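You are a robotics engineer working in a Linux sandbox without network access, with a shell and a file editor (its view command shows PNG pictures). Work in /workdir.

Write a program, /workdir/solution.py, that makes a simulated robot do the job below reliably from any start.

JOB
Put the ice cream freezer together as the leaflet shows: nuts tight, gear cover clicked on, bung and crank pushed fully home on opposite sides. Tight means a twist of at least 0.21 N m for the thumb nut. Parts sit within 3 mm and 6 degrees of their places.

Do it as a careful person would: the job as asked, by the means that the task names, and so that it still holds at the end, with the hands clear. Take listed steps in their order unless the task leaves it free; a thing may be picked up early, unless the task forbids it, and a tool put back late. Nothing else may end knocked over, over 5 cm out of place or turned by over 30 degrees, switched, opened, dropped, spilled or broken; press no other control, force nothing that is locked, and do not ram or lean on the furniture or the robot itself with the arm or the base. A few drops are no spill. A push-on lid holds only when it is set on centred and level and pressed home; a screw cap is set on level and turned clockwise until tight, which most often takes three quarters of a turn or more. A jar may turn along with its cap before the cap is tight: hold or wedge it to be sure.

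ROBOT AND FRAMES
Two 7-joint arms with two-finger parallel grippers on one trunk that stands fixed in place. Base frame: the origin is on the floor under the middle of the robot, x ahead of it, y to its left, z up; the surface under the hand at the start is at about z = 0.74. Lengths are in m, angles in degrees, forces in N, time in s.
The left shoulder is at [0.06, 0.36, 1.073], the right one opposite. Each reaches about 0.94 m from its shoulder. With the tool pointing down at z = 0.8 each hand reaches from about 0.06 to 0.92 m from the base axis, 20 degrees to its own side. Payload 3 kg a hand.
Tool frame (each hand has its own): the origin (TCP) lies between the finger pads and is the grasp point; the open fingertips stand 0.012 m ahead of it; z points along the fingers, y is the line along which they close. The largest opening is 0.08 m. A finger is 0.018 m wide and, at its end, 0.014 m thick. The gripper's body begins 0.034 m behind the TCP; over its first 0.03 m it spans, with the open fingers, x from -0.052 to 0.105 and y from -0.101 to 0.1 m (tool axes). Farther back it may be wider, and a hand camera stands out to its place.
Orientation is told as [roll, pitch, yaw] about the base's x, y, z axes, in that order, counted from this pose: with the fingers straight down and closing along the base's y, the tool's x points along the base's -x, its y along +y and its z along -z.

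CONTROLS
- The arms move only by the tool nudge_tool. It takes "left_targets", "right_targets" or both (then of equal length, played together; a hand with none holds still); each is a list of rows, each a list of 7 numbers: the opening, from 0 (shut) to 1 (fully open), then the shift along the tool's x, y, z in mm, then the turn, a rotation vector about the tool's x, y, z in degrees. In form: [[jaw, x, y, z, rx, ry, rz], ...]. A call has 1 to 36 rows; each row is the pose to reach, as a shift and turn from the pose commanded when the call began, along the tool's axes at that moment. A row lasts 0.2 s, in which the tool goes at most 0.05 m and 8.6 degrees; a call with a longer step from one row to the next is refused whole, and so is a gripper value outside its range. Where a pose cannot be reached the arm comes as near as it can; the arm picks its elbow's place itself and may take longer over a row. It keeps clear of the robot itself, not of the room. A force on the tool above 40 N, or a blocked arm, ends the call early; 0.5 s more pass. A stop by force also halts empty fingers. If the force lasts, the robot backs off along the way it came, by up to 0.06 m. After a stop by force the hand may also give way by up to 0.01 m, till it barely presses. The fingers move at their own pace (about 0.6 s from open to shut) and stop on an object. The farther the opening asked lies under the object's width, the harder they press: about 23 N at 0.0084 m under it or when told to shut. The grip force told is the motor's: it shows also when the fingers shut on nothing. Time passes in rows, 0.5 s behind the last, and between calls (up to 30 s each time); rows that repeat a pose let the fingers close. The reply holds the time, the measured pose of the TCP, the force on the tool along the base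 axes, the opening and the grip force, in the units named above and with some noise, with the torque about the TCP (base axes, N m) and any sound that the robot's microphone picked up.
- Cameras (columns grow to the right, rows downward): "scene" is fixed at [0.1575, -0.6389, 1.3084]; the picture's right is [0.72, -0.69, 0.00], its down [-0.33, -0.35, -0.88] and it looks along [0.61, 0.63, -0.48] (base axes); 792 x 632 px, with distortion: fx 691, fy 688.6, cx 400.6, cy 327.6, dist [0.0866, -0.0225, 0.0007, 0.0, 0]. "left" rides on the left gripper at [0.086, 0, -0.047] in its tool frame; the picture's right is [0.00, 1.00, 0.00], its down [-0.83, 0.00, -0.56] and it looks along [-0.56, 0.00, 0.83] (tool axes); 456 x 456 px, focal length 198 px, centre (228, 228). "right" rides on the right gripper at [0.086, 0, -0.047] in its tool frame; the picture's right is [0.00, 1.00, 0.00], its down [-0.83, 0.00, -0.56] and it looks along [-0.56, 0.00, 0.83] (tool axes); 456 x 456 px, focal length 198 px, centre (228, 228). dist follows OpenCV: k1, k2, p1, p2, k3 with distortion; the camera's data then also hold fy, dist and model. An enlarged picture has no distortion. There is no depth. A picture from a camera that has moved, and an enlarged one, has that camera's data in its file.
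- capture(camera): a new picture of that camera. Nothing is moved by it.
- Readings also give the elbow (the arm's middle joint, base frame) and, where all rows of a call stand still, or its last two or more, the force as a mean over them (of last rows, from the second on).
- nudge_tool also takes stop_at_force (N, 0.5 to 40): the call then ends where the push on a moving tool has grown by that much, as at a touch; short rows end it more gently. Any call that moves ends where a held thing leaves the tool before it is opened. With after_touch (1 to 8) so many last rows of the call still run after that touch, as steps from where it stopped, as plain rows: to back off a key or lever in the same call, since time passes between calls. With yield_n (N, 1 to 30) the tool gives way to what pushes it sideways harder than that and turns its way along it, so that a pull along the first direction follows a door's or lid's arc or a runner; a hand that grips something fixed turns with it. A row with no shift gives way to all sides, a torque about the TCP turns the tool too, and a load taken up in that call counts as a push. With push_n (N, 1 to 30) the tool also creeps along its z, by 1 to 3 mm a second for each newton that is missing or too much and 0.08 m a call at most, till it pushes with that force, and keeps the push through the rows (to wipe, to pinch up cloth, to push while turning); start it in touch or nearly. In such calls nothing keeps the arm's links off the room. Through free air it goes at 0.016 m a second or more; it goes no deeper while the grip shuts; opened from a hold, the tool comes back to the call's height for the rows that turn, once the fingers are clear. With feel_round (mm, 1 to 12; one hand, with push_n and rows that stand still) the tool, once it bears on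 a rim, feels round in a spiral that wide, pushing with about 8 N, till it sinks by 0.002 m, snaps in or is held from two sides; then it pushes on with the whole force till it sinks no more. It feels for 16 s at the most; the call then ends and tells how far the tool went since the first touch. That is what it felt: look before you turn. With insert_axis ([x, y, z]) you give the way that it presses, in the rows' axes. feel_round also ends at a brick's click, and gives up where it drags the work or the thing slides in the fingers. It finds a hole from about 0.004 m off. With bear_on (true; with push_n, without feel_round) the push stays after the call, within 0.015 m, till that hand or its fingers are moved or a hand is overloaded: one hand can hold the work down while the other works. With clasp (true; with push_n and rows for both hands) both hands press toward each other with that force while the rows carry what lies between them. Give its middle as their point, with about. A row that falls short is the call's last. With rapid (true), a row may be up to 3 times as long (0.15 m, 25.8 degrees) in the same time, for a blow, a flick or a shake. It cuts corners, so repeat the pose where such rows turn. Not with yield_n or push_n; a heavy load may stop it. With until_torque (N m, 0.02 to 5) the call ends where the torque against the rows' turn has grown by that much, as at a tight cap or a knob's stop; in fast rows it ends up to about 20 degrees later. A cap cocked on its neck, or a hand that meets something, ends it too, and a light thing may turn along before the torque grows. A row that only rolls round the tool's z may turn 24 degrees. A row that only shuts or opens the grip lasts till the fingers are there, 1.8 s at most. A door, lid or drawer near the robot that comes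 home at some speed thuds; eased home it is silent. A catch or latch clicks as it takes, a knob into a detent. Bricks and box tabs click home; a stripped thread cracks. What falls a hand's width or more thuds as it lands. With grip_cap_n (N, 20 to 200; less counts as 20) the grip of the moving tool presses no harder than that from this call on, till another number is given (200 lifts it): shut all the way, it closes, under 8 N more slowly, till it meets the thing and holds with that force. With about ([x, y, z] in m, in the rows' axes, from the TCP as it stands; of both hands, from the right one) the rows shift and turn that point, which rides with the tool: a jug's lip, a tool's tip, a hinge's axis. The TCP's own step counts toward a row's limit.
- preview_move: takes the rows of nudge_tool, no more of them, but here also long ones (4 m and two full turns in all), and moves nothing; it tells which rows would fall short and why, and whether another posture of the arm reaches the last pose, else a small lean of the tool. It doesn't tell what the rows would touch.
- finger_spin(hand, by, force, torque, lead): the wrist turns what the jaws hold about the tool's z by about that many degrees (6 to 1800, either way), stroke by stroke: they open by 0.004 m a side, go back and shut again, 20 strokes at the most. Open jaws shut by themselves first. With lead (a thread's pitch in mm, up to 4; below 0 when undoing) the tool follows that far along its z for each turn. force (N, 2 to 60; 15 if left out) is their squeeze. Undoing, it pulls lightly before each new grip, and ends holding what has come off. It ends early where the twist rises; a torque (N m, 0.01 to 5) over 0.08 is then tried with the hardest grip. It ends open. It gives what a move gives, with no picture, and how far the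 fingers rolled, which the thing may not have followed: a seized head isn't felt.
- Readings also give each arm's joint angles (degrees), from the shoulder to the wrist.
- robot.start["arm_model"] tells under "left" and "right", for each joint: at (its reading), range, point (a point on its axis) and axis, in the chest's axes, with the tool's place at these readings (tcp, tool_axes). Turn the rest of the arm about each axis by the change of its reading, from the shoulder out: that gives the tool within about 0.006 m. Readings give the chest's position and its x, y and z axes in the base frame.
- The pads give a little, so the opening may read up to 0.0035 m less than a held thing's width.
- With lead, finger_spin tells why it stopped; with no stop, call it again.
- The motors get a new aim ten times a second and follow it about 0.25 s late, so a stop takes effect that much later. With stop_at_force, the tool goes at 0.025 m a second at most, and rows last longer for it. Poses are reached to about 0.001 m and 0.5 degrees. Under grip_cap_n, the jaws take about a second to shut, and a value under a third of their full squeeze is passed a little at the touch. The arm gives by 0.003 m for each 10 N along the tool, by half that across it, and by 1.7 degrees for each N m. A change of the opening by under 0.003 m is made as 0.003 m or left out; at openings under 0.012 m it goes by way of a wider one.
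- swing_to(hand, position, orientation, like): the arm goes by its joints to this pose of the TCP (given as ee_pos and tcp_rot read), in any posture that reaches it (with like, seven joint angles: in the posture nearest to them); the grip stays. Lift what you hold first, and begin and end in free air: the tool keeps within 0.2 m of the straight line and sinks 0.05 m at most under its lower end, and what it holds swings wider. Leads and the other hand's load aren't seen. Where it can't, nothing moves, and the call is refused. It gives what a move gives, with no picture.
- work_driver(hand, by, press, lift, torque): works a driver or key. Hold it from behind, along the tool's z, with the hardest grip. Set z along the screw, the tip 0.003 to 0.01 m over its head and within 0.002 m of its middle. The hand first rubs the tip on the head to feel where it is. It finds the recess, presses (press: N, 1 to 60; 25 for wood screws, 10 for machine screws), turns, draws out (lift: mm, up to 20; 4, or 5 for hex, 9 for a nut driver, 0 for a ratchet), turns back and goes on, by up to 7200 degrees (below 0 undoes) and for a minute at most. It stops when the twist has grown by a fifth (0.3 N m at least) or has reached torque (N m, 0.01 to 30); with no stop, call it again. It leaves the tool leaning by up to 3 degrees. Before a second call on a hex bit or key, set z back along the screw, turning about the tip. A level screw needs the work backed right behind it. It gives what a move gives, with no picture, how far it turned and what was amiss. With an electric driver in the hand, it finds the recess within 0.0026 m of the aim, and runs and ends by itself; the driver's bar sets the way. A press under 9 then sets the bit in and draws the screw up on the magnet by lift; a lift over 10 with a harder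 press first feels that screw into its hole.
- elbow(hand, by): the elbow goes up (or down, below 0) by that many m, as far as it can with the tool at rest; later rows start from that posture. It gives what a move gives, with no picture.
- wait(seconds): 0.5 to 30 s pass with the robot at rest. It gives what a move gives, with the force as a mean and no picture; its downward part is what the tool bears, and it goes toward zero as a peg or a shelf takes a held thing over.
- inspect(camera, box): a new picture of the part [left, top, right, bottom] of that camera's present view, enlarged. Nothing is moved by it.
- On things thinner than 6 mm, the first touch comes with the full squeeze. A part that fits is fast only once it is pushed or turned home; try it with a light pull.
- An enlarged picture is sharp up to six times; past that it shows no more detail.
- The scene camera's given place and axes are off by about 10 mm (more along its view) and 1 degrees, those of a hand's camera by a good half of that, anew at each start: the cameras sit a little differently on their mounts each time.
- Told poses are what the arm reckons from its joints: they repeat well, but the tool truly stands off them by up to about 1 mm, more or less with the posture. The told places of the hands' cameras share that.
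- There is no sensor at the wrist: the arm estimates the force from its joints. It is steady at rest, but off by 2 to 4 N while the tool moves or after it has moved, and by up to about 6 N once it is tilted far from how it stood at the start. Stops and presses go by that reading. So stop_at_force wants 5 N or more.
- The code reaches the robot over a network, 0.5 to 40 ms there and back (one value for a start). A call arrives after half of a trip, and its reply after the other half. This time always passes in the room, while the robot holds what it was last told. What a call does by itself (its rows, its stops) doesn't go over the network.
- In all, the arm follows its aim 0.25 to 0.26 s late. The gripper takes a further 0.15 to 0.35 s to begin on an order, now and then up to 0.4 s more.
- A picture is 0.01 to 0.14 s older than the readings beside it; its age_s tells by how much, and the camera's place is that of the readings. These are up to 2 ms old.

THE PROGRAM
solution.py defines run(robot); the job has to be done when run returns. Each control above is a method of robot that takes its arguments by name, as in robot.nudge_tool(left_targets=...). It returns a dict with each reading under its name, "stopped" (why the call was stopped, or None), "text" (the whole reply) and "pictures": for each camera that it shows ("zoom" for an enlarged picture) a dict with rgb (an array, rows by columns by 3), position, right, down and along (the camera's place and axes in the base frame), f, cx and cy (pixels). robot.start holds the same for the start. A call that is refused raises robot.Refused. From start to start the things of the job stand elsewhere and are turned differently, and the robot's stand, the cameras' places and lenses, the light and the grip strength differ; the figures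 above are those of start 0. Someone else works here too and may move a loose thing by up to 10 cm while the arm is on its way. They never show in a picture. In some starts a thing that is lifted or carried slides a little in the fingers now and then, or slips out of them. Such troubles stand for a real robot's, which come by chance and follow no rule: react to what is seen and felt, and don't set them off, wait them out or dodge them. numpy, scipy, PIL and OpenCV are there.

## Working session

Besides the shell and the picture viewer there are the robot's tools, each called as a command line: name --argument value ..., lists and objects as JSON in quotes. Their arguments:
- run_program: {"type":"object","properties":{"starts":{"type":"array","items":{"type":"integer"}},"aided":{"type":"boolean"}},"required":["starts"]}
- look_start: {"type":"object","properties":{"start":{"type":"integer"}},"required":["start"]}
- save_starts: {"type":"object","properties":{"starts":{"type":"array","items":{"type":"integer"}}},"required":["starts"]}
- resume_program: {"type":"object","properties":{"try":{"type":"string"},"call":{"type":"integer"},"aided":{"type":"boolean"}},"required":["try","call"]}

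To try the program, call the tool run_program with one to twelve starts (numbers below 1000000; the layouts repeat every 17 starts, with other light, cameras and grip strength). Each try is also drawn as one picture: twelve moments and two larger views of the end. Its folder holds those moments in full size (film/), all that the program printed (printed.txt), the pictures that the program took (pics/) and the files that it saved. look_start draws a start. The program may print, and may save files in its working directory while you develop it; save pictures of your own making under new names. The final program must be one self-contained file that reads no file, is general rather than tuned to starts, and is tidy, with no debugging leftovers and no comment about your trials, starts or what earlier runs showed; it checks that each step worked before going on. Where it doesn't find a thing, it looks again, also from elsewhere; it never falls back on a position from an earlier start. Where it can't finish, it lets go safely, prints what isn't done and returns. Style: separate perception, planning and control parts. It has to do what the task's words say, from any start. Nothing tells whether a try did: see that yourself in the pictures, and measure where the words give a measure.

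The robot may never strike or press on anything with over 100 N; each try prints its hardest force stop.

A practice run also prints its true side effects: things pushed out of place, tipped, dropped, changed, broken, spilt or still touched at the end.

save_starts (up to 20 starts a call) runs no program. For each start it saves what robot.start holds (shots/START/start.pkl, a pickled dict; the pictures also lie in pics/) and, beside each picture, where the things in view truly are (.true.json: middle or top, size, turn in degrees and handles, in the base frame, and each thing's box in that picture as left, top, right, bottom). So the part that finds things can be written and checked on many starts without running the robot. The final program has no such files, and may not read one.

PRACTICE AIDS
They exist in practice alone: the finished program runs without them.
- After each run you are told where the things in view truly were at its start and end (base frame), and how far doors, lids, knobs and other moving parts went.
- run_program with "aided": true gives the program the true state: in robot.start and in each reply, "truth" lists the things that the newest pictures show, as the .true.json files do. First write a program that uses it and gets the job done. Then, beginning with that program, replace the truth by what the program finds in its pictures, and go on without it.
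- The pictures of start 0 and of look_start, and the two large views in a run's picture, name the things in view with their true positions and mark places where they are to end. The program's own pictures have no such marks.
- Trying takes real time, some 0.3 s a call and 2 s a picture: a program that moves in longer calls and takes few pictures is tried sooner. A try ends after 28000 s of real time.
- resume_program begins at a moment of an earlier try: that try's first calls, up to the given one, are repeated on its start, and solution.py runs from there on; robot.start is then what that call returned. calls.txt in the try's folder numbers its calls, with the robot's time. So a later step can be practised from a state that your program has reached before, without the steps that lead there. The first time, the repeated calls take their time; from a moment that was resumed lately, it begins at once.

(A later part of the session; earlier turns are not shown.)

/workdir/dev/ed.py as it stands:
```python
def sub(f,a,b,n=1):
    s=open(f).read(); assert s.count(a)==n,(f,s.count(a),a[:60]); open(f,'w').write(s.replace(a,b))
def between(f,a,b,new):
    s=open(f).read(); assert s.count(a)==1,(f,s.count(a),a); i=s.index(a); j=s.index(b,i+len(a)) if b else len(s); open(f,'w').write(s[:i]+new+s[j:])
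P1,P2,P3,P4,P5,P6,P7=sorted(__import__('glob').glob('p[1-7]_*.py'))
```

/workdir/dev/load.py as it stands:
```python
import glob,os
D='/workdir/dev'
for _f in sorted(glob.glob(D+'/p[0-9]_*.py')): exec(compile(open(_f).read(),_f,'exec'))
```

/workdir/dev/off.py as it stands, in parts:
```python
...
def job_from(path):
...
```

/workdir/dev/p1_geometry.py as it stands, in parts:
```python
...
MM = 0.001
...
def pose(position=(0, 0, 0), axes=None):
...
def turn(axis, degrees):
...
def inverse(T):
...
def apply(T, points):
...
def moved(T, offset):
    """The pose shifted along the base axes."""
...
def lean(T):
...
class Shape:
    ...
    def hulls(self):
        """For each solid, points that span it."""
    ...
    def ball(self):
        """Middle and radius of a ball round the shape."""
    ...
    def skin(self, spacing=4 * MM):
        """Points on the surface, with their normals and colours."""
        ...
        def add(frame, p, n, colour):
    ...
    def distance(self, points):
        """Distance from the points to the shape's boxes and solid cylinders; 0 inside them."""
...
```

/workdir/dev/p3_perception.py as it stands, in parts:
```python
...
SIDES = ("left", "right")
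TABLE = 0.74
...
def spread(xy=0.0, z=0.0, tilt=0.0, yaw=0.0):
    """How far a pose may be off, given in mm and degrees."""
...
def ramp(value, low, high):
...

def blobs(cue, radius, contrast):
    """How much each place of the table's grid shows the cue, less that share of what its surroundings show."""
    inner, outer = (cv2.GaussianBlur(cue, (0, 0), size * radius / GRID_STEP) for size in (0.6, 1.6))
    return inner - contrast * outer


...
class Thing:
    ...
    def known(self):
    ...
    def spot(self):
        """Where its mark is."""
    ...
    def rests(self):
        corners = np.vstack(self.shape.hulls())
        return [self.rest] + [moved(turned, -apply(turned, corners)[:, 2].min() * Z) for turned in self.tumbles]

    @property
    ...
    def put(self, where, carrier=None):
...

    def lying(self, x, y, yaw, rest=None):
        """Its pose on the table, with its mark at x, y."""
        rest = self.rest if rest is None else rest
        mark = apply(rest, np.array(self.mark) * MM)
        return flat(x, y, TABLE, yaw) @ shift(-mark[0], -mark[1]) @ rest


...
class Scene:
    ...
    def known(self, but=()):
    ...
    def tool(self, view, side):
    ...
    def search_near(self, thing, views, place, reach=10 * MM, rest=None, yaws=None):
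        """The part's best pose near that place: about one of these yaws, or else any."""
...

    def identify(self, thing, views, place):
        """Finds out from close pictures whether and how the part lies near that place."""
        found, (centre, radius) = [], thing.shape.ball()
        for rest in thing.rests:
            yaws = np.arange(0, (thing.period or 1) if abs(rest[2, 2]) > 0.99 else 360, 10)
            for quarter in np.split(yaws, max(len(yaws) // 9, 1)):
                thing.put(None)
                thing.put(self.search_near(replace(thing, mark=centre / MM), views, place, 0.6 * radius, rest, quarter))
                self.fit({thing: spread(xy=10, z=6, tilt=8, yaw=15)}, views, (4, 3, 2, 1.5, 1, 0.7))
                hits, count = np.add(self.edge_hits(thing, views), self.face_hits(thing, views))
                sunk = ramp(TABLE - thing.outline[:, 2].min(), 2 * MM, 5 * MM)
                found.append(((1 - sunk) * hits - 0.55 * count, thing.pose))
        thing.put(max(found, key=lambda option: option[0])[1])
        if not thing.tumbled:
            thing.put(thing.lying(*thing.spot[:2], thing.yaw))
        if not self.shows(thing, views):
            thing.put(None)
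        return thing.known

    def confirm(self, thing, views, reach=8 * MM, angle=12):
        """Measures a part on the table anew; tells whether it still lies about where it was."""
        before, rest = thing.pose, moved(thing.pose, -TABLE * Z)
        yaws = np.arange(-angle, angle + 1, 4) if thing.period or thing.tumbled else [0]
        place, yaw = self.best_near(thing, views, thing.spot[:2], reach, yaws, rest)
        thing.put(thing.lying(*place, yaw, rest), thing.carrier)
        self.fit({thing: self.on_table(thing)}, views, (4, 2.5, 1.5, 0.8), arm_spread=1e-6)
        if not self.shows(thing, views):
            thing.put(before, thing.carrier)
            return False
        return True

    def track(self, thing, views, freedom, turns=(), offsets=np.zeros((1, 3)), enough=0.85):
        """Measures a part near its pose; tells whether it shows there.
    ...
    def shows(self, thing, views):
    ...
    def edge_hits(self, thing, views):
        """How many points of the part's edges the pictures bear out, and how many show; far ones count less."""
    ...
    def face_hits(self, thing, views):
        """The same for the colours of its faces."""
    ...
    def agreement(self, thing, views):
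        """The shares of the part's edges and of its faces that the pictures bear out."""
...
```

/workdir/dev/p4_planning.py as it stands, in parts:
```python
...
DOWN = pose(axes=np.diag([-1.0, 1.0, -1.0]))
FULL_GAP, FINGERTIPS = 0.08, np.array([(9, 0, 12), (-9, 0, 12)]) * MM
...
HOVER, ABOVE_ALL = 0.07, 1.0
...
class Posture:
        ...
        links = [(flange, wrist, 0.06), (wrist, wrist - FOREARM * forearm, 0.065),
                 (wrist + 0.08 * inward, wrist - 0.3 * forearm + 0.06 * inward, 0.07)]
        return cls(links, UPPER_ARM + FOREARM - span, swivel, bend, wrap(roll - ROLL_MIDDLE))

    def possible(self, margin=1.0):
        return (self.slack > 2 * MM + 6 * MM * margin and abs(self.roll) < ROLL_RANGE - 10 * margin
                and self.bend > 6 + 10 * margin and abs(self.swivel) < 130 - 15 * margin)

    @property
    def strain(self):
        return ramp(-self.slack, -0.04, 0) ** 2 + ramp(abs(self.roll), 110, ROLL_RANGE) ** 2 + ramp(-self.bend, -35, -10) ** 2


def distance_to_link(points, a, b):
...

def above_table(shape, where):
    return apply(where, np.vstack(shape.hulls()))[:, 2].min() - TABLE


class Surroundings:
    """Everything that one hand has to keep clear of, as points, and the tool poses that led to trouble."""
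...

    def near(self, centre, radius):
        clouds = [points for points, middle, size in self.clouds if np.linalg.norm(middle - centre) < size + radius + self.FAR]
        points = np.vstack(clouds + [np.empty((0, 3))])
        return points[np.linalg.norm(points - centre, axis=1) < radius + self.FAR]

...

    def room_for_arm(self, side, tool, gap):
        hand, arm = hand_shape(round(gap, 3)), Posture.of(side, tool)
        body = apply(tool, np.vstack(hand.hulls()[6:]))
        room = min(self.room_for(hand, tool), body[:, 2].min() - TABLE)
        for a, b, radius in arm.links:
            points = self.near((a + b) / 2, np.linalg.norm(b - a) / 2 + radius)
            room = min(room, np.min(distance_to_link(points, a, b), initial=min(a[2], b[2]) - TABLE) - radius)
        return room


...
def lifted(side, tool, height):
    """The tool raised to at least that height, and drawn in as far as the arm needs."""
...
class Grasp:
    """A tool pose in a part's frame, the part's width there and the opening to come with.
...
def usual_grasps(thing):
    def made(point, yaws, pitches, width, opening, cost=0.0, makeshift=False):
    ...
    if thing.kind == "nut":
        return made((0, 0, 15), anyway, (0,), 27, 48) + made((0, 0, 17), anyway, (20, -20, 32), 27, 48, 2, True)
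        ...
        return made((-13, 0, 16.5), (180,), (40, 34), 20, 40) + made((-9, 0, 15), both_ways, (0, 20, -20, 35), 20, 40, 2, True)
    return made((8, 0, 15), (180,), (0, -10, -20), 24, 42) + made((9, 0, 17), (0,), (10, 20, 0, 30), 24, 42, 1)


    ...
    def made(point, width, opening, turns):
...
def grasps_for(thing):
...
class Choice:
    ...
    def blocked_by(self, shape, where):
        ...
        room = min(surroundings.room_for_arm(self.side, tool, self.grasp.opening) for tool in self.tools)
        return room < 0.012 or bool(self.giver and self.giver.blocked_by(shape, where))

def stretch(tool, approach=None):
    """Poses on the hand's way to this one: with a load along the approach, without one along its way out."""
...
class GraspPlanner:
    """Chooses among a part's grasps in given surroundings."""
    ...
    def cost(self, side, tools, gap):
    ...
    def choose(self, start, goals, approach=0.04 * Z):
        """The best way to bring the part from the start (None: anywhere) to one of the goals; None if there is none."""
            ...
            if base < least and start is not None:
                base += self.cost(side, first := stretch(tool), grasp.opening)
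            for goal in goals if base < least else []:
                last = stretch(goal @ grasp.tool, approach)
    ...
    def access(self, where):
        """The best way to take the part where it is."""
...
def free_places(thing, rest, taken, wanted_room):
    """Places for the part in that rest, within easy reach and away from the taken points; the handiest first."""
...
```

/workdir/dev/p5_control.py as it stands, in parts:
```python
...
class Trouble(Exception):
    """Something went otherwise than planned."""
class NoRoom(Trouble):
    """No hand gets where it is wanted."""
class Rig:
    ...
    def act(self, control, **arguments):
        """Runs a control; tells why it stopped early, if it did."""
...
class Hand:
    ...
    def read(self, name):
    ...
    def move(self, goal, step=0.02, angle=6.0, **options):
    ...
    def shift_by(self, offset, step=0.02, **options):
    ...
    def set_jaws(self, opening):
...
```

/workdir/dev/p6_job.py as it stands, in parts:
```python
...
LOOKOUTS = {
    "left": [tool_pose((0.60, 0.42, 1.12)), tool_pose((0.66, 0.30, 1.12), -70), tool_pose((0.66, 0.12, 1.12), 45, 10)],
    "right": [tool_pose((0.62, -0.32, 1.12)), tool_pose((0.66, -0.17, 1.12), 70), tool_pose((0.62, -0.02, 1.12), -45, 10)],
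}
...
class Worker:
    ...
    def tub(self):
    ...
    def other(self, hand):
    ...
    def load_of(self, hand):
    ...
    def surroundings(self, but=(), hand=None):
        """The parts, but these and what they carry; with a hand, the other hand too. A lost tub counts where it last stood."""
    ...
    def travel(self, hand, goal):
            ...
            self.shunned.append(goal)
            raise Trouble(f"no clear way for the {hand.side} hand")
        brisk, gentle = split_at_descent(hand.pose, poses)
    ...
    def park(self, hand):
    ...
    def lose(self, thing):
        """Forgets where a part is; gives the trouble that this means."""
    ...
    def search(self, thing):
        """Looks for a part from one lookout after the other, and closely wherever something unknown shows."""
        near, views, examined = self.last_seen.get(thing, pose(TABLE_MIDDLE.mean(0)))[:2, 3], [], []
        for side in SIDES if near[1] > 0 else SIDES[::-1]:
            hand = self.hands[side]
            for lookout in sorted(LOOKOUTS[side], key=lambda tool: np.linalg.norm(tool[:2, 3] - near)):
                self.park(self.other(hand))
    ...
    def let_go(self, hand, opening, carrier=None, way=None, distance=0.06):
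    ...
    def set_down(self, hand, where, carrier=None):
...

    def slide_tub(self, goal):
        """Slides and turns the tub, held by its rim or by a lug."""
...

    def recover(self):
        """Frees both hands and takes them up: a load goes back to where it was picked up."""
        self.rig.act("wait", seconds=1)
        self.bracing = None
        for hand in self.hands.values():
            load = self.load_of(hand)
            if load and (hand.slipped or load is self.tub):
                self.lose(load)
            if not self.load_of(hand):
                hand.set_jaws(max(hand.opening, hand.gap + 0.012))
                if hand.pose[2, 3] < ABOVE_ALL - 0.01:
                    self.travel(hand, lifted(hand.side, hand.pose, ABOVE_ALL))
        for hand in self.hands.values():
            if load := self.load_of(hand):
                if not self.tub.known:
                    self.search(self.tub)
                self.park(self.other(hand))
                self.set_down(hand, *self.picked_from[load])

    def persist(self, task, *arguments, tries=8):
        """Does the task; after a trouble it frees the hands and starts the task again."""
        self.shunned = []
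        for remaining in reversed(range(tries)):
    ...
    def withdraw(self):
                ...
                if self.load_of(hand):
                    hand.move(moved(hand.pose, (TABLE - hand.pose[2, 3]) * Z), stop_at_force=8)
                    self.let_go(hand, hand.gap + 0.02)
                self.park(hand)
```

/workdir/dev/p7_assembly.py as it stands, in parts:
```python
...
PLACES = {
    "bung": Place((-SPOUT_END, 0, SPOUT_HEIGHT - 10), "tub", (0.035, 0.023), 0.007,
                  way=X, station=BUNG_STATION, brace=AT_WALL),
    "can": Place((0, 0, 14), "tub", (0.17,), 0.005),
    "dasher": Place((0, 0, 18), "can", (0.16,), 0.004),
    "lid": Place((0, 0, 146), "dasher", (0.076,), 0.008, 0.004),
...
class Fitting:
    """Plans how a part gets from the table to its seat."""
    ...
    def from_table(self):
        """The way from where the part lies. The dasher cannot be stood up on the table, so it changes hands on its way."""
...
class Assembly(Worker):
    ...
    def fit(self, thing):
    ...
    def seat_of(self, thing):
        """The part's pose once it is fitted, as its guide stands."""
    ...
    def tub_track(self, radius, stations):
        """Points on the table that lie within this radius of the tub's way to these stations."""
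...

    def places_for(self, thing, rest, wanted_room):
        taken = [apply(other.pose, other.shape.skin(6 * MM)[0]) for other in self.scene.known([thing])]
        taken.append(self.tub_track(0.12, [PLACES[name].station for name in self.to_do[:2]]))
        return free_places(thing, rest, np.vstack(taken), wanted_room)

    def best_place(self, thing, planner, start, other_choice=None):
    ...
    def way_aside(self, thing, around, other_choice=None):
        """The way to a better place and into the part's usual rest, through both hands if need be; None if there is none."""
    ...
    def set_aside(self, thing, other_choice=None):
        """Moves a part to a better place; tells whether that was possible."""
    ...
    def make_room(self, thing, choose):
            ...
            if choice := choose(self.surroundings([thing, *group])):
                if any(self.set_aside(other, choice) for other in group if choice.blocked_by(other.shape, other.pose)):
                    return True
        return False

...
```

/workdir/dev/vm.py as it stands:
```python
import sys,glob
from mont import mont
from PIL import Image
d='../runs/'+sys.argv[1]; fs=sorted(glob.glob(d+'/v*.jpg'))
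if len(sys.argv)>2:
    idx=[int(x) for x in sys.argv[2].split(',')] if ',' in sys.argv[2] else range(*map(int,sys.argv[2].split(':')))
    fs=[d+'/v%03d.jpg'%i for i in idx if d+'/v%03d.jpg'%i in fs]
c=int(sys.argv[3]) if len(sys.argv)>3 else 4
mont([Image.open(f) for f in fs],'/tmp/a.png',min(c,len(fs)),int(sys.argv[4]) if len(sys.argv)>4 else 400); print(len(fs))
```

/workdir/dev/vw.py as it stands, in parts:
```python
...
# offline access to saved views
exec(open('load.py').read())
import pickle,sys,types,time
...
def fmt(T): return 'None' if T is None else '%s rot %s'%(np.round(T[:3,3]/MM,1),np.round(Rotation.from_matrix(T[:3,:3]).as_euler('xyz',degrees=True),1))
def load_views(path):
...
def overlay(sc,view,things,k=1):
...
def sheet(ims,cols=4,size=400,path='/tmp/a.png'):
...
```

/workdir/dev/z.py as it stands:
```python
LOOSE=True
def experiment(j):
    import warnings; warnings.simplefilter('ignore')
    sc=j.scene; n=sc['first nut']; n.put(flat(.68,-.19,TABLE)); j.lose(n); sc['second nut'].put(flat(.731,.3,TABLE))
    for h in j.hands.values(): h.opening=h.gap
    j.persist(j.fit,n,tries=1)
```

resume_program --try "056_start107" --call 267

```text
start 107: the program ran to its end; ended at 540 s after 10 calls; force stops 0; side effects: none; picture: runs/058_start107/film.png
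truly, at the start (base frame, m): wooden freezer tub middle [0.802, 0.079, 0.839], turned -81.0 degrees; cream can middle [0.832, 0.298, 0.81], turned -65.0 degrees; dasher middle [0.884, 0.461, 0.841], turned -87.0 degrees; can lid middle [0.668, 0.359, 0.754], turned -102.0 degrees; gear frame middle [0.775, -0.149, 0.755], turned -90.0 degrees; drive gear middle [0.7, 0.482, 0.751], turned -89.0 degrees; freezer crank middle [0.663, -0.269, 0.752], turned -65.0 degrees; wooden bung middle [0.689, 0.26, 0.75], turned -119.0 degrees; gear cover middle [0.843, -0.307, 0.761], turned 7.0 degrees; thumb nut middle [0.568, 0.171, 0.747], turned -16.0 degrees; thumb nut middle [0.589, -0.025, 0.747], turned -21.0 degrees
truly, at the end (base frame, m): wooden freezer tub middle [0.667, 0.056, 0.839], turned -129.0 degrees; cream can middle [0.67, 0.058, 0.824], turned -60.0 degrees; dasher middle [0.669, 0.057, 0.855], turned -128.0 degrees; can lid middle [0.669, 0.058, 0.9], turned -96.0 degrees; gear frame middle [0.648, 0.032, 0.933], turned -128.0 degrees; drive gear middle [0.7, 0.482, 0.751], turned -89.0 degrees; freezer crank middle [0.663, -0.27, 0.752], turned -65.0 degrees; wooden bung middle [0.737, 0.144, 0.845], turned -129.0 degrees; gear cover middle [0.843, -0.307, 0.761], turned 7.0 degrees; thumb nut middle [0.731, 0.3, 0.747], turned -22.0 degrees; thumb nut middle [0.649, -0.25, 0.755], turned 18.0 degrees
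267 ['first nut'] the first nut is not where it should be
277 ['first nut'] the first nut is not where it should be
277 ['first nut'] no grasp serves for the first nut
STOP 277 Trouble('no grasp serves for the first nut') ['persist:2192', 'g:2787', 'fit:2326', 'plan:2539']
```

```bash
cd /workdir/dev; export OMP_NUM_THREADS=1; grep "^#" ../runs/058_start107/log.txt | cut -c1-170|head -12; ls ../runs/058_start107; python3 vm.py 058_start107 3:5 2 500
```

```text
## [267] replay off by [  2.4 221.5]
## [267] TROUBLE the first nut is not where it should be ['_run_module_as_main', '_run_code', 'lose']
## [267] checkpoint firstnut_267
## [272] suspects first nut [[656.0, -246.0]] near [ 680. -190.]
#  agree first nut [0.65 0.85]   [ 648.8 -250.9  756.3] rot [171.6   6.6 178.8] v1
## [277] identify first nut [ 656. -246.] [ 648.8 -250.9  756.3] rot [171.6   6.6 178.8] tumbled
## [277] TROUBLE the first nut is not where it should be ['_run_module_as_main', '_run_code', 'fit', 'plan', 'lose']
## [277] TROUBLE no grasp serves for the first nut ['_run_module_as_main', '_run_code', 'fit', 'plan']
## [277] Traceback (most recent call last):
## [277] real s 27
calls.txt
ck_firstnut_267.pkl
film
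film.png
log.txt
pics
printed.txt
solution.py
v001.jpg
v002.jpg
views_id_277.pkl
views_su_272.pklTraceback (most recent call last):
  File "/workdir/dev/vm.py", line 9, in <module>
    mont([Image.open(f) for f in fs],'/tmp/a.png',min(c,len(fs)),int(sys.argv[4]) if len(sys.argv)>4 else 400); print(len(fs))
    ~~~~^^^^^^^^^^^^^^^^^^^^^^^^^^^^^^^^^^^^^^^^^^^^^^^^^^^^^^^^^^^^^^^^^^^^^^^^^^^^^^^^^^^^^^^^^^^^^^^^^^^^^^
  File "/workdir/dev/mont.py", line 4, in mont
    rows=(len(ims)+cols-1)//cols
         ~~~~~~~~~~~~~~~~~^^~~~~
ZeroDivisionError: integer division or modulo by zero
```

View /tmp/a.png

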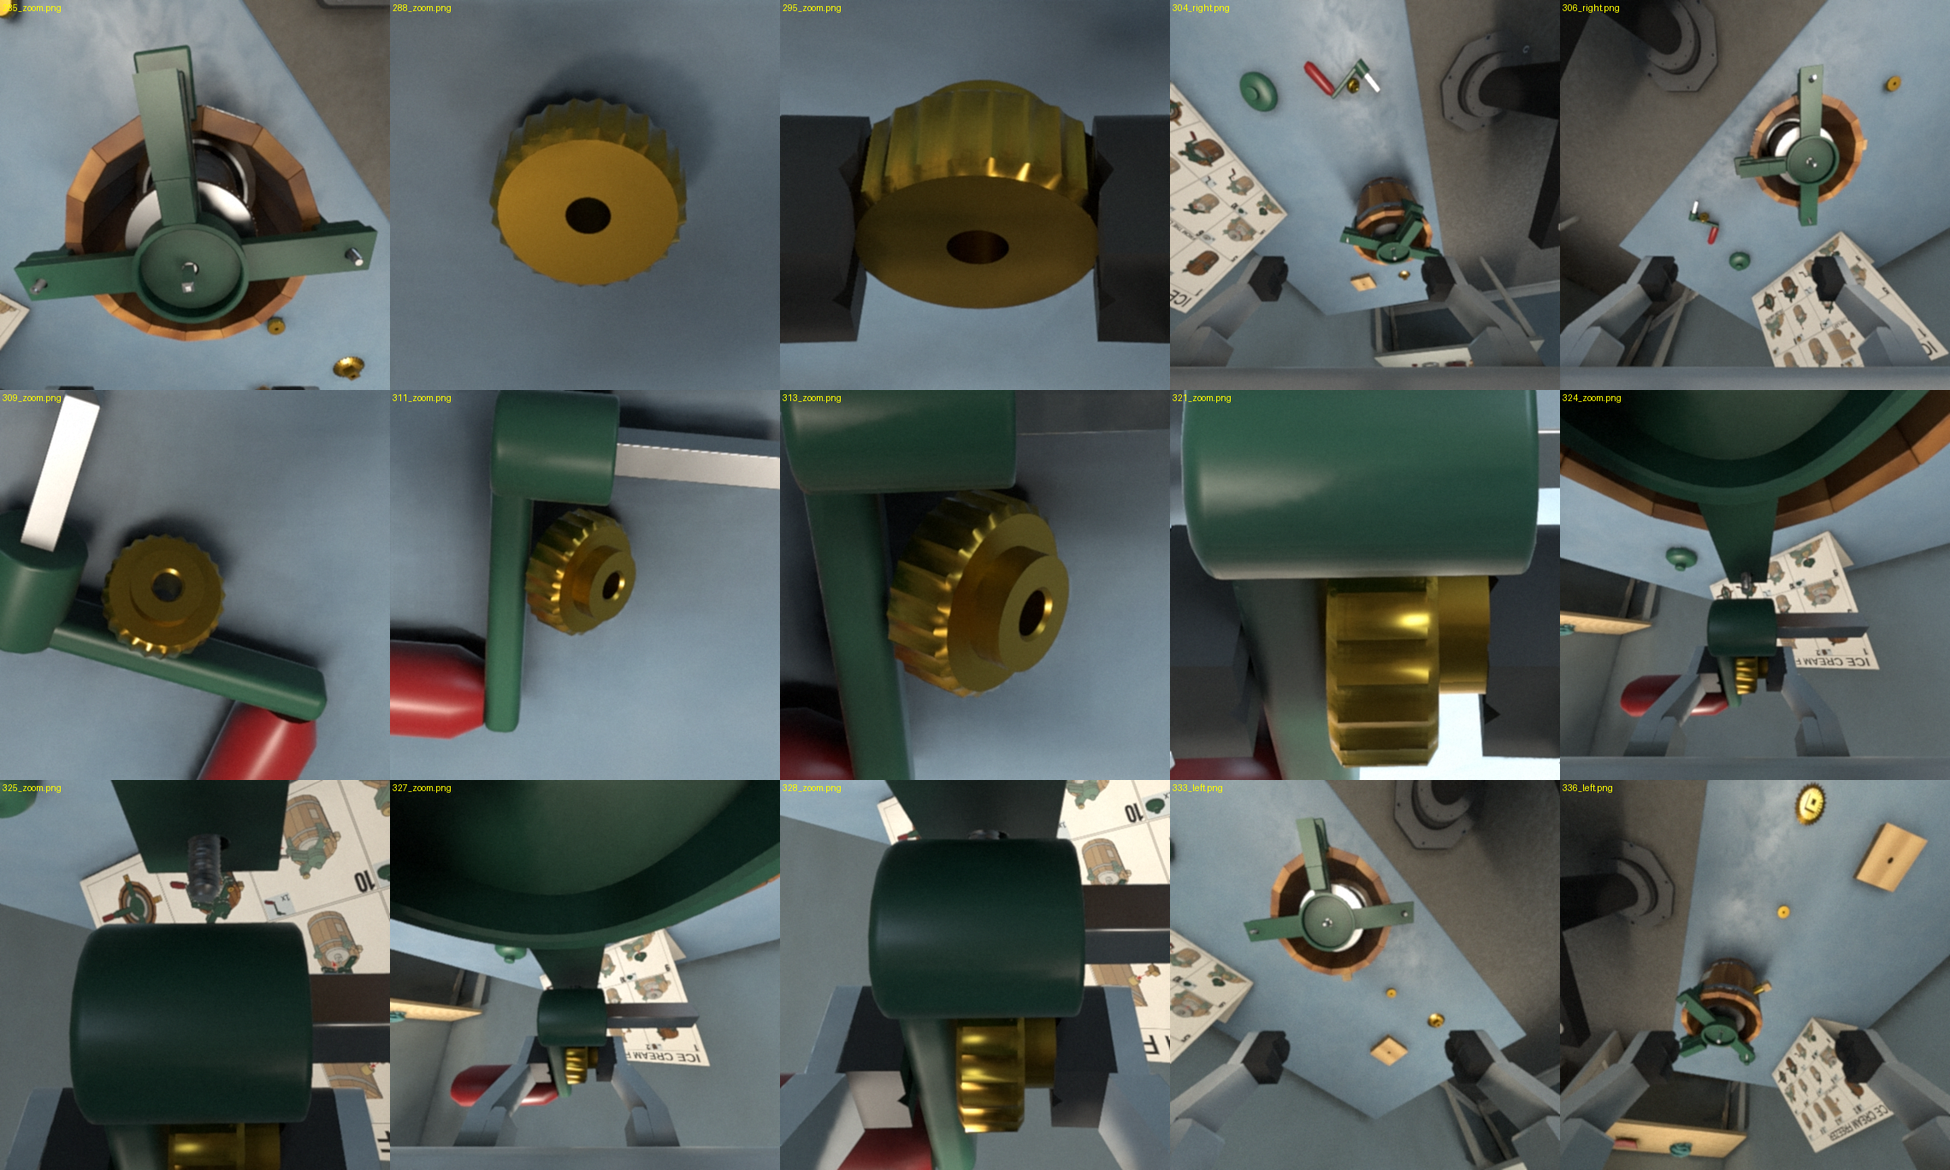

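```bash
cd /workdir/dev; export OMP_NUM_THREADS=1; cat /tmp/t26_0.txt /tmp/t26_1.txt | grep -o "[a-z]* \[[^]]*\] .*" | awk '{print $1, $(NF-1)}' | tr -d ')' | sort | awk '{a[$1]=a[$1]" "$2} END{for(k in a) print k, a[k]}'; python3 - <<'E'
from ed import *
between(P3,'    def identify(self','    def confirm(self','''    def identify(self, thing, views, place):
        """Finds out from close pictures whether and how the part lies near that place; it may lean on another."""
        def tried(rest, yaws):
            thing.put(None)
            thing.put(self.search_near(replace(thing, mark=centre / MM), views, place, 0.6 * radius, rest, yaws))
            self.fit({thing: spread(xy=10, z=6, tilt=8, yaw=15)}, views, (4, 3, 2, 1.5, 1, 0.7))
            hits, count = np.add(self.edge_hits(thing, views), self.face_hits(thing, views))
            return (1 - ramp(-above_table(thing.shape, thing.pose), 2 * MM, 5 * MM)) * hits - 0.55 * count, thing.pose

        def take_best():
            thing.put(max(found, key=lambda option: option[0])[1])

        found, (centre, radius) = [], thing.shape.ball()
        for rest in thing.rests:
            yaws = np.arange(0, (thing.period or 1) if abs(rest[2, 2]) > 0.99 else 360, 10)
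            found += [tried(rest, quarter) for quarter in np.split(yaws, max(len(yaws) // 9, 1))]
        take_best()
        if self.agreement(thing, views)[0] < 0.75 and self.beside_another(thing):
            best = thing.pose
            for azimuth, tilt in itertools.product(range(0, 360, 45), (25, 50)):
                found.append(tried(thing.settled(turn(turn(Z, azimuth)[:3, 0], tilt) @ best), [0]))
            take_best()
        if not thing.tumbled:
            thing.put(thing.lying(*thing.spot[:2], thing.yaw))
        if not self.shows(thing, views):
            thing.put(None)
        return thing.known

    def beside_another(self, thing):
        return any(other.shape.distance(apply(inverse(other.pose), thing.outline)).min() < 8 * MM for other in self.known([thing]))

''')
sub(P3,'''        corners = np.vstack(self.shape.hulls())
        return [self.rest] + [moved(turned, -apply(turned, corners)[:, 2].min() * Z) for turned in self.tumbles]
''','''        return [self.rest] + [self.settled(turned) for turned in self.tumbles]
''')
sub(P3,'''    def lying(self, x, y, yaw, rest=None):''','''    def settled(self, turned):
        """The rest in which it is turned like that and touches the table."""
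        return moved(turned, -(above_table(self.shape, turned) + TABLE) * Z)

    def lying(self, x, y, yaw, rest=None):''')
sub(P4,'''def above_table(shape, where):
    return apply(where, np.vstack(shape.hulls()))[:, 2].min() - TABLE


''','')
sub(P3,'''def blobs(cue''','''def above_table(shape, where):
    return apply(where, np.vstack(shape.hulls()))[:, 2].min() - TABLE


def blobs(cue''')
E
cat > t37.py <<'E'
exec(open('vw.py').read())
import warnings; warnings.simplefilter('ignore')
sc,views,d=load_views('058_start107/views_id_277.pkl'); t=sc[d['thing']]; ims=[overlay(sc,v,[t]) for v in views]
t.put(None); t0=time.time(); print(sc.identify(t,views,d['place']),fmt(t.pose),lean(t.pose),apply(t.pose,[0,0,.0075]),sc.agreement(t,views),time.time()-t0)
sheet(ims+[overlay(sc,v,[t]) for v in views],4,450)
E
python3 t37.py
```

```text
can  0.52 0.55 0.65 0.94 0.95 0.95 0.96 1.0], False False False False False False False False False False False
bung  0.9], 1.0], 1.0], 1.0], 1.0], 1.0], 1.0], 1.0], False False False False False False False False False False False False
nut  -0.0], -0.0], -0.0], -0.0], -0.0], -0.0], -0.0], -0.0], -0.1], -1.0], -1.0], -1.0], -1.0], -1.0], -1.0], -1.0], -1.0], -1.0], 1.0], 1.0], 1.0], 1.0], 1.0], 1.0], 1.0], 1.0], 1.0], 1.0], 1.0], 1.0], 1.0], 1.0], 1.0], 1.0], 1.0], 1.0], 1.0], 1.0], 1.0], 1.0], 1.0], False
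lid  1.0], 1.0],
gear  1.0], 1.0],
frame  1.0], 1.0], 1.0], 1.0], 1.0],
dasher  0.0], False
crank  0.0], 0.0], 0.0], 0.0], 0.0], 0.0], False False False False False False False
cover  -0.7], 1.0], 1.0], 1.0], 1.0],
True [ 654.5 -249.4  756. ] rot [-170.    -9.4  178.1] 166.33314922994057 [ 0.65327412 -0.2506729   0.74875059] (np.float64(0.6264150943396226), np.float64(0.9285649143378284)) 1.8316833972930908
```

View /tmp/a.png

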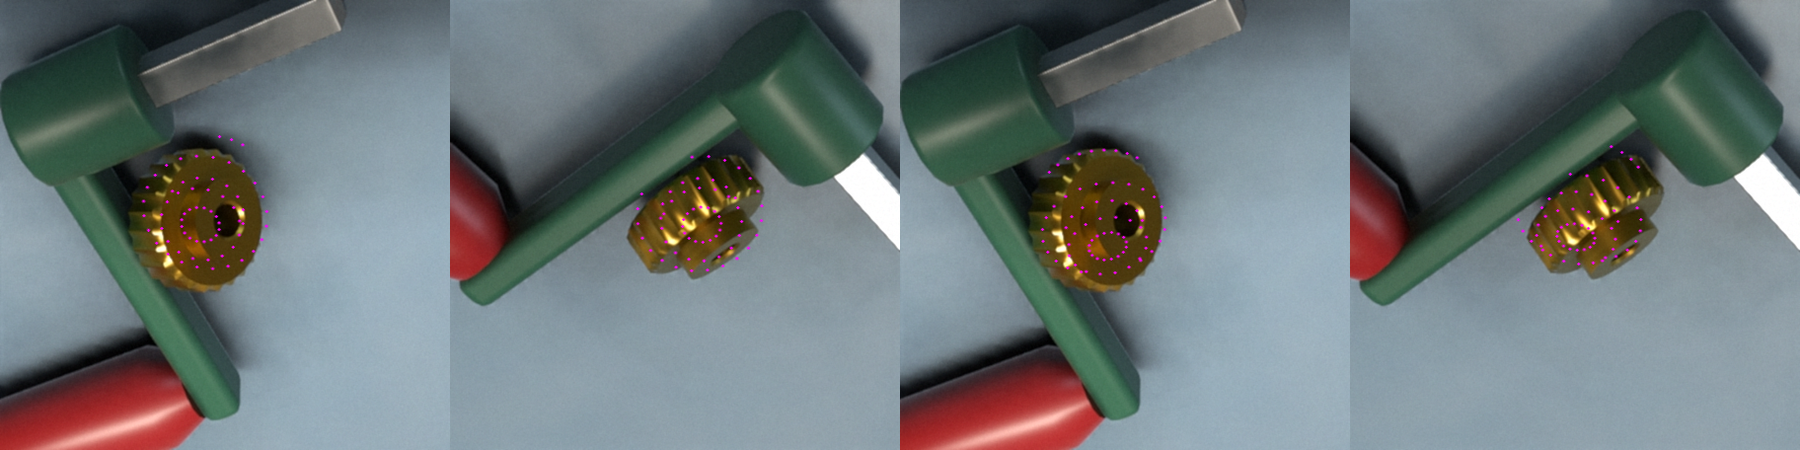

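```bash
cd /workdir/dev; export OMP_NUM_THREADS=1; cat > t38.py <<'E'
exec(open('vw.py').read())
import warnings; warnings.simplefilter('ignore')
sc,views,d=load_views('058_start107/views_id_277.pkl'); t=sc[d['thing']]; place=d['place']; centre,radius=t.shape.ball()
print(sc.beside_another(t)); out=[]
for tilt in (120,135,150):
  for yaw in range(0,360,30):
    t.put(None); t.put(sc.search_near(replace(t,mark=centre/MM),views,place,.6*radius,t.settled(turn(Y,tilt)),[yaw]))
    sc.fit({t:spread(xy=10,z=6,tilt=8,yaw=15)},views,(4,3,2,1.5,1,.7))
    e,f=sc.edge_hits(t,views),sc.face_hits(t,views); h,c=np.add(e,f)
    out.append((h-.55*c,tilt,yaw,np.round(e),np.round(f),np.round(apply(t.pose,centre)/MM),np.round(t.pose[:3,2],2),t.pose))
out.sort(key=lambda o:-o[0])
for o in out[:8]: print(*o[:-1])
t.put(None); sc.identify(t,views,place); print(np.round(sc.edge_hits(t,views)),np.round(sc.face_hits(t,views)))
ims=[]
for o in out[:2]: t.put(o[-1]); ims+=[overlay(sc,v,[t]) for v in views]
sheet(ims,4,450)
E
python3 t38.py
```

```text
True
109.38529411764705 135 300 [137. 146.] [121. 125.] [ 649. -250.  755.] [ 0.42 -0.65 -0.63]
106.54411764705881 150 300 [133. 145.] [121. 124.] [ 649. -250.  755.] [ 0.42 -0.65 -0.63]
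86.00686274509803 120 300 [115. 147.] [119. 122.] [ 650. -251.  754.] [ 0.51 -0.67 -0.54]
76.58823529411768 150 210 [ 90. 130.] [141. 150.] [ 651. -252.  751.] [-0.31 -0.27 -0.91]
76.44705882352943 150 150 [ 94. 134.] [141. 154.] [ 651. -252.  753.] [-0.25  0.22 -0.94]
75.30294117647057 150 60 [ 98. 135.] [131. 144.] [ 651. -253.  754.] [ 0.17  0.41 -0.89]
70.44019607843137 135 330 [ 81. 129.] [145. 154.] [ 649. -251.  753.] [ 0.61 -0.4  -0.68]
69.84411764705885 135 90 [ 85. 131.] [145. 160.] [ 650. -251.  754.] [ 0.01  0.82 -0.57]
[101. 134.] [ 97. 105.]
```

View /tmp/a.png

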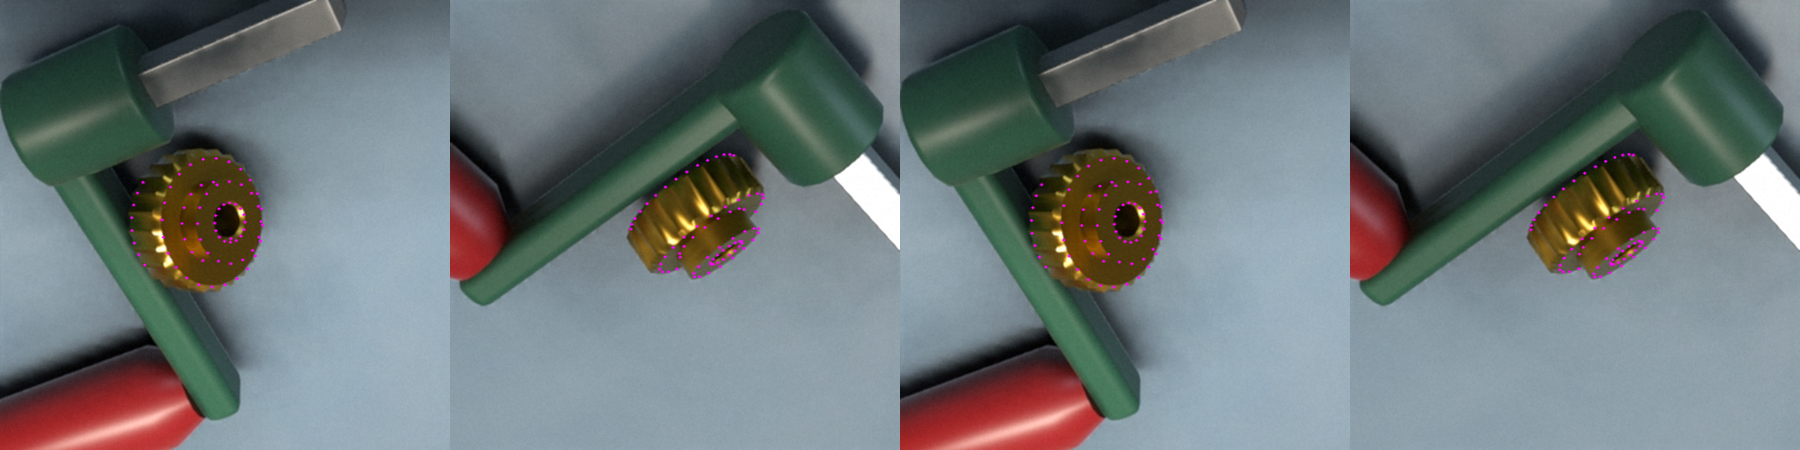

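```bash
cd /workdir/dev; export OMP_NUM_THREADS=1; python3 - <<'E'
from ed import *
between(P3,'    def identify(self','    def confirm(self','''    def identify(self, thing, views, place):
        """Finds out from close pictures whether and how the part lies near that place; it may lean on another."""
        def tried(rest, yaws):
            thing.put(None)
            thing.put(self.search_near(replace(thing, mark=centre / MM), views, place, 0.6 * radius, rest, yaws))
            self.fit({thing: spread(xy=10, z=6, tilt=8, yaw=15)}, views, (4, 3, 2, 1.5, 1, 0.7))
            hits, count = np.add(self.edge_hits(thing, views), self.face_hits(thing, views))
            return (1 - ramp(-above_table(thing.shape, thing.pose), 2 * MM, 5 * MM)) * hits - 0.55 * count, thing.pose

        def ranked(options):
            return sorted(options, key=lambda option: -option[0])

        found, (centre, radius) = [], thing.shape.ball()
        for rest in thing.rests:
            yaws = np.arange(0, (thing.period or 1) if abs(rest[2, 2]) > 0.99 else 360, 10)
            found = ranked(found + ranked(tried(rest, quarter) for quarter in np.split(yaws, max(len(yaws) // 9, 1)))[:1])
        thing.put(found[0][1])
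        if 0.4 < self.agreement(thing, views)[0] < 0.85 and self.touches_another(thing):
            tilts = [turn(turn(Z, azimuth)[:3, 0], angle) for azimuth in range(0, 360, 30) for angle in (22, 45)]
            thing.put(ranked(found + [tried(thing.settled(tilt @ where), [0]) for _, where in found[:3] for tilt in tilts])[0][1])
        if not thing.tumbled:
            thing.put(thing.lying(*thing.spot[:2], thing.yaw))
        if not self.shows(thing, views):
            thing.put(None)
        return thing.known

    def touches_another(self, thing):
        return any(other.shape.distance(apply(inverse(other.pose), thing.outline)).min() < 6 * MM for other in self.known([thing]))

''')
# nothing else between the jaws
sub(P4,'''    def room_for_arm(self, side, tool, gap):''','''    def between_jaws(self, tool, grasp):
        """Whether the fingers would meet anything as they shut on the part."""
        x, y, z = abs(apply(inverse(tool), self.near(tool[:3, 3], FULL_GAP / 2))).T
        return ((x < 0.011) & (z < 0.014) & (y > grasp.width / 2) & (y < grasp.opening / 2)).any()

    def room_for_arm(self, side, tool, gap):''')
sub(P4,'''                base += self.cost(side, first := stretch(tool), grasp.opening)
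            for goal''','''                first = stretch(tool)
                base += np.inf if self.surroundings.between_jaws(tool, grasp) else self.cost(side, first, grasp.opening)
            for goal''')
sub(P4,'''    return made((8, 0, 15), (180,), (0, -10, -20), 24, 42) + made((9, 0, 17), (0,), (10, 20, 0, 30), 24, 42, 1)''',
'''    return (made((8, 0, 15), (180,), (0, -10, -20), 24, 42) + made((9, 0, 17), (0,), (10, 20, 0, 30), 24, 42, 1)
            + made((48, 72, 15), both_ways, (0, 15, -15), 24, 40, 4, True))''')
# places, putting down
sub(P7,'''    def places_for(self, thing, rest, wanted_room):
        taken = [apply(other.pose, other.shape.skin(6 * MM)[0]) for other in self.scene.known([thing])]
        taken.append(self.tub_track(0.12, [PLACES[name].station for name in self.to_do[:2]]))
        return free_places(thing, rest, np.vstack(taken), wanted_room)
''','''    def places_for(self, thing, rest, wanted_room):
        track = self.tub_track(0.12, [PLACES[name].station for name in self.to_do[:2]])
        return free_places(thing, rest, np.vstack([self.surroundings([thing]).points, track]), wanted_room)
''')
sub(P4,'''    def near(self, centre, radius):''','''    @property
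    def points(self):
        return np.vstack([points for points, _, _ in self.clouds])

    def near(self, centre, radius):''')
sub(P6,'''            raise Trouble(f"no clear way for the {hand.side} hand")''','''            raise NoRoom(f"no clear way for the {hand.side} hand")''')
sub(P6,'''        for side in SIDES if near[1] > 0 else SIDES[::-1]:
            hand = self.hands[side]
            for lookout in sorted(LOOKOUTS[side], key''','''        hands = [self.hands[side] for side in (SIDES if near[1] > 0 else SIDES[::-1])]
        for hand in itertools.filterfalse(self.load_of, hands):
            for lookout in sorted(LOOKOUTS[hand.side], key''')
sub(P6,'''    def slide_tub(self, goal):''','''    def lay_down(self, hand):
        """Lowers the load onto a free place till it touches, and lets it settle there as it will."""
        thing = self.load_of(hand)
        rest, around = thing.settled(self.picked_from[thing][0]), self.surroundings([thing])
        planner = GraspPlanner([Grasp(inverse(thing.local), hand.gap, hand.gap)], around, [hand.side])
        places = free_places(thing, rest, around.points, 0.1)[:120:10]
        choice = planner.choose(None, [moved(thing.lying(*place, yaw, rest), 0.06 * Z) for place in places for yaw in range(0, 360, 45)])
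        if not choice:
            raise NoRoom(f"there is no place for the {thing.name}")
        self.travel(hand, choice.goal @ choice.grasp.tool)
        hand.shift_by(-0.08 * Z, step=0.005, stop_at_force=8)
        self.let_go(hand, hand.gap + 0.02)
        self.lose(thing)

    def slide_tub(self, goal):''')
between(P6,'    def recover(self):','    def persist(self','''    def recover(self):
        """Frees both hands and takes them up: a load goes back to where it was picked up, or else to a free place."""
        self.rig.act("wait", seconds=1)
        self.bracing = None
        for hand in self.hands.values():
            load = self.load_of(hand)
            if load and (hand.slipped or load is self.tub):
                self.lose(load)
            if not self.load_of(hand):
                hand.set_jaws(max(hand.opening, hand.gap + 0.012))
                if hand.pose[2, 3] < ABOVE_ALL - 0.01:
                    self.travel(hand, lifted(hand.side, hand.pose, ABOVE_ALL))
        for hand in filter(self.load_of, self.hands.values()):
            if not self.tub.known:
                self.search(self.tub)
            self.park(self.other(hand))
            try:
                self.set_down(hand, *self.picked_from[self.load_of(hand)])
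            except NoRoom:
                self.lay_down(hand)

''')
sub(P6,'''                    hand.move(moved(hand.pose, (TABLE - hand.pose[2, 3]) * Z), stop_at_force=8)
                    self.let_go(hand, hand.gap + 0.02)
''','''                    self.lay_down(hand)
''')
sub(P7,'''                if any(self.set_aside(other, choice) for other in group if choice.blocked_by(other.shape, other.pose)):
                    return True
''','''                leaning = self.scene.touches_another(thing)
                if any(self.set_aside(other, choice) for other in group if choice.blocked_by(other.shape, other.pose)):
                    if leaning:
                        self.lose(thing)
                        self.search(thing)
                    return True
''')
sub(P4,'''        return room < 0.012 or bool(self.giver and self.giver.blocked_by(shape, where))''','''        in_the_way = room < 0.012 or surroundings.between_jaws(self.tools[0], self.grasp)
        return in_the_way or bool(self.giver and self.giver.blocked_by(shape, where))''')
E
python3 t37.py; cat > t39.py <<'E'
exec(open('off.py').read()); exec(open('vw.py').read().split("exec(open('load.py').read())")[1])
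import warnings; warnings.simplefilter('ignore')
sc,views,d=load_views('058_start107/views_id_277.pkl'); t=sc[d['thing']]; t.put(None); sc.identify(t,views,d['place'])
j=job_from('../runs/058_start107/ck_firstnut_267.pkl'); n=j.scene['first nut']; n.put(t.pose); c=j.scene['crank']
G=grasps_for(n); print(len(G))
for but in ([n],[n,c]):
    a=GraspPlanner(G,j.surroundings(but)).access(n.pose); print(a and (a.side,fmt(a.tools[0]@DOWN),a.blocked_by(c.shape,c.pose)))
t0=time.time(); w=j.way_aside(c,j.surroundings([c]),a); print(w and (w.side,fmt(w.tools[0]@DOWN),fmt(w.goal)),time.time()-t0)
print(Fitting(n,j.seat_of(n),j.surroundings([n])).from_table())
E
python3 t39.py
```

```text
True [ 645.5 -245.   759.8] rot [-135.1   26.8 -171.4] 129.20119301254547 [ 0.64868286 -0.24990619  0.75501237] (np.float64(0.8956228956228957), np.float64(0.9626269785022442)) 5.632949352264404
20
None
('right', '[ 649.4 -251.6  758. ] rot [  4.4   9.3 -59.9]', True)
('right', '[ 703.9 -273.2  755. ] rot [  0.   -0.  114.3]', '[ 715.1 -349.7  752. ] rot [  90.     0.  -155.7]') 1.829632043838501
None
```

```bash
cd /workdir/dev; export OMP_NUM_THREADS=1; python3 - <<'E'
from ed import *
sub(P7,"leaning = self.scene.touches_another(thing)","leaning = thing.tumbled and self.scene.touches_another(thing)")
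E
sed -i 's/j.persist(j.fit,n,tries=1)/go_on(j,5)/' z.py; python3 build.py z.py 057_start107 firstnut_257 10
```

```text
resume 057_start107 call 267
```

resume_program --try "056_start107" --call 267

```text
start 107: the program ran to its end; ended at 1310 s after 400 calls; force stops 0; side effects: none; picture: runs/059_start107/film.png
truly, at the start (base frame, m): wooden freezer tub middle [0.802, 0.079, 0.839], turned -81.0 degrees; cream can middle [0.832, 0.298, 0.81], turned -65.0 degrees; dasher middle [0.884, 0.461, 0.841], turned -87.0 degrees; can lid middle [0.668, 0.359, 0.754], turned -102.0 degrees; gear frame middle [0.775, -0.149, 0.755], turned -90.0 degrees; drive gear middle [0.7, 0.482, 0.751], turned -89.0 degrees; freezer crank middle [0.663, -0.269, 0.752], turned -65.0 degrees; wooden bung middle [0.689, 0.26, 0.75], turned -119.0 degrees; gear cover middle [0.843, -0.307, 0.761], turned 7.0 degrees; thumb nut middle [0.568, 0.171, 0.747], turned -16.0 degrees; thumb nut middle [0.589, -0.025, 0.747], turned -21.0 degrees
truly, at the end (base frame, m): wooden freezer tub middle [0.667, 0.055, 0.839], turned -130.0 degrees; cream can middle [0.67, 0.057, 0.824], turned -60.0 degrees; can lid middle [0.67, 0.057, 0.9], turned -97.0 degrees; gear frame middle [0.648, 0.031, 0.933], turned -129.0 degrees; drive gear middle [0.671, 0.057, 0.939], turned -129.0 degrees; freezer crank middle [0.702, -0.411, 0.752], turned -157.0 degrees; wooden bung middle [0.739, 0.142, 0.845], turned -130.0 degrees; gear cover middle [0.982, -0.254, 0.762], turned -132.0 degrees; thumb nut middle [0.589, 0.124, 0.935], turned -36.0 degrees; thumb nut middle [0.75, -0.009, 0.935], turned -5.0 degrees
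267 ['first nut'] the first nut is not where it should be
287 ['first nut'] the load slipped out of the right hand
289 ['first nut'] the crank is not where it should be
511 ['second nut'] the second nut is not home
575 ['cover'] the cover is not where it should be
598 ['cover'] the load slipped out of the right hand
600 ['cover'] the cover is not where it should be
608 ['cover'] no hand has room there
610 ['cover'] no hand has room there
621 ['cover'] the cover was not found
631 ['cover'] no hand has room there
633 ['cover'] no hand has room there
644 ['cover'] the cover was not found
654 ['cover'] no hand has room there
656 ['cover'] no hand has room there
667 ['cover'] the cover was not found
STOP 667 Trouble('the cover was not found') ['go_on:2880', 'persist:2233', 'g:2830', 'fit:2362', 'find_lost:2408', 'search:2060']
```

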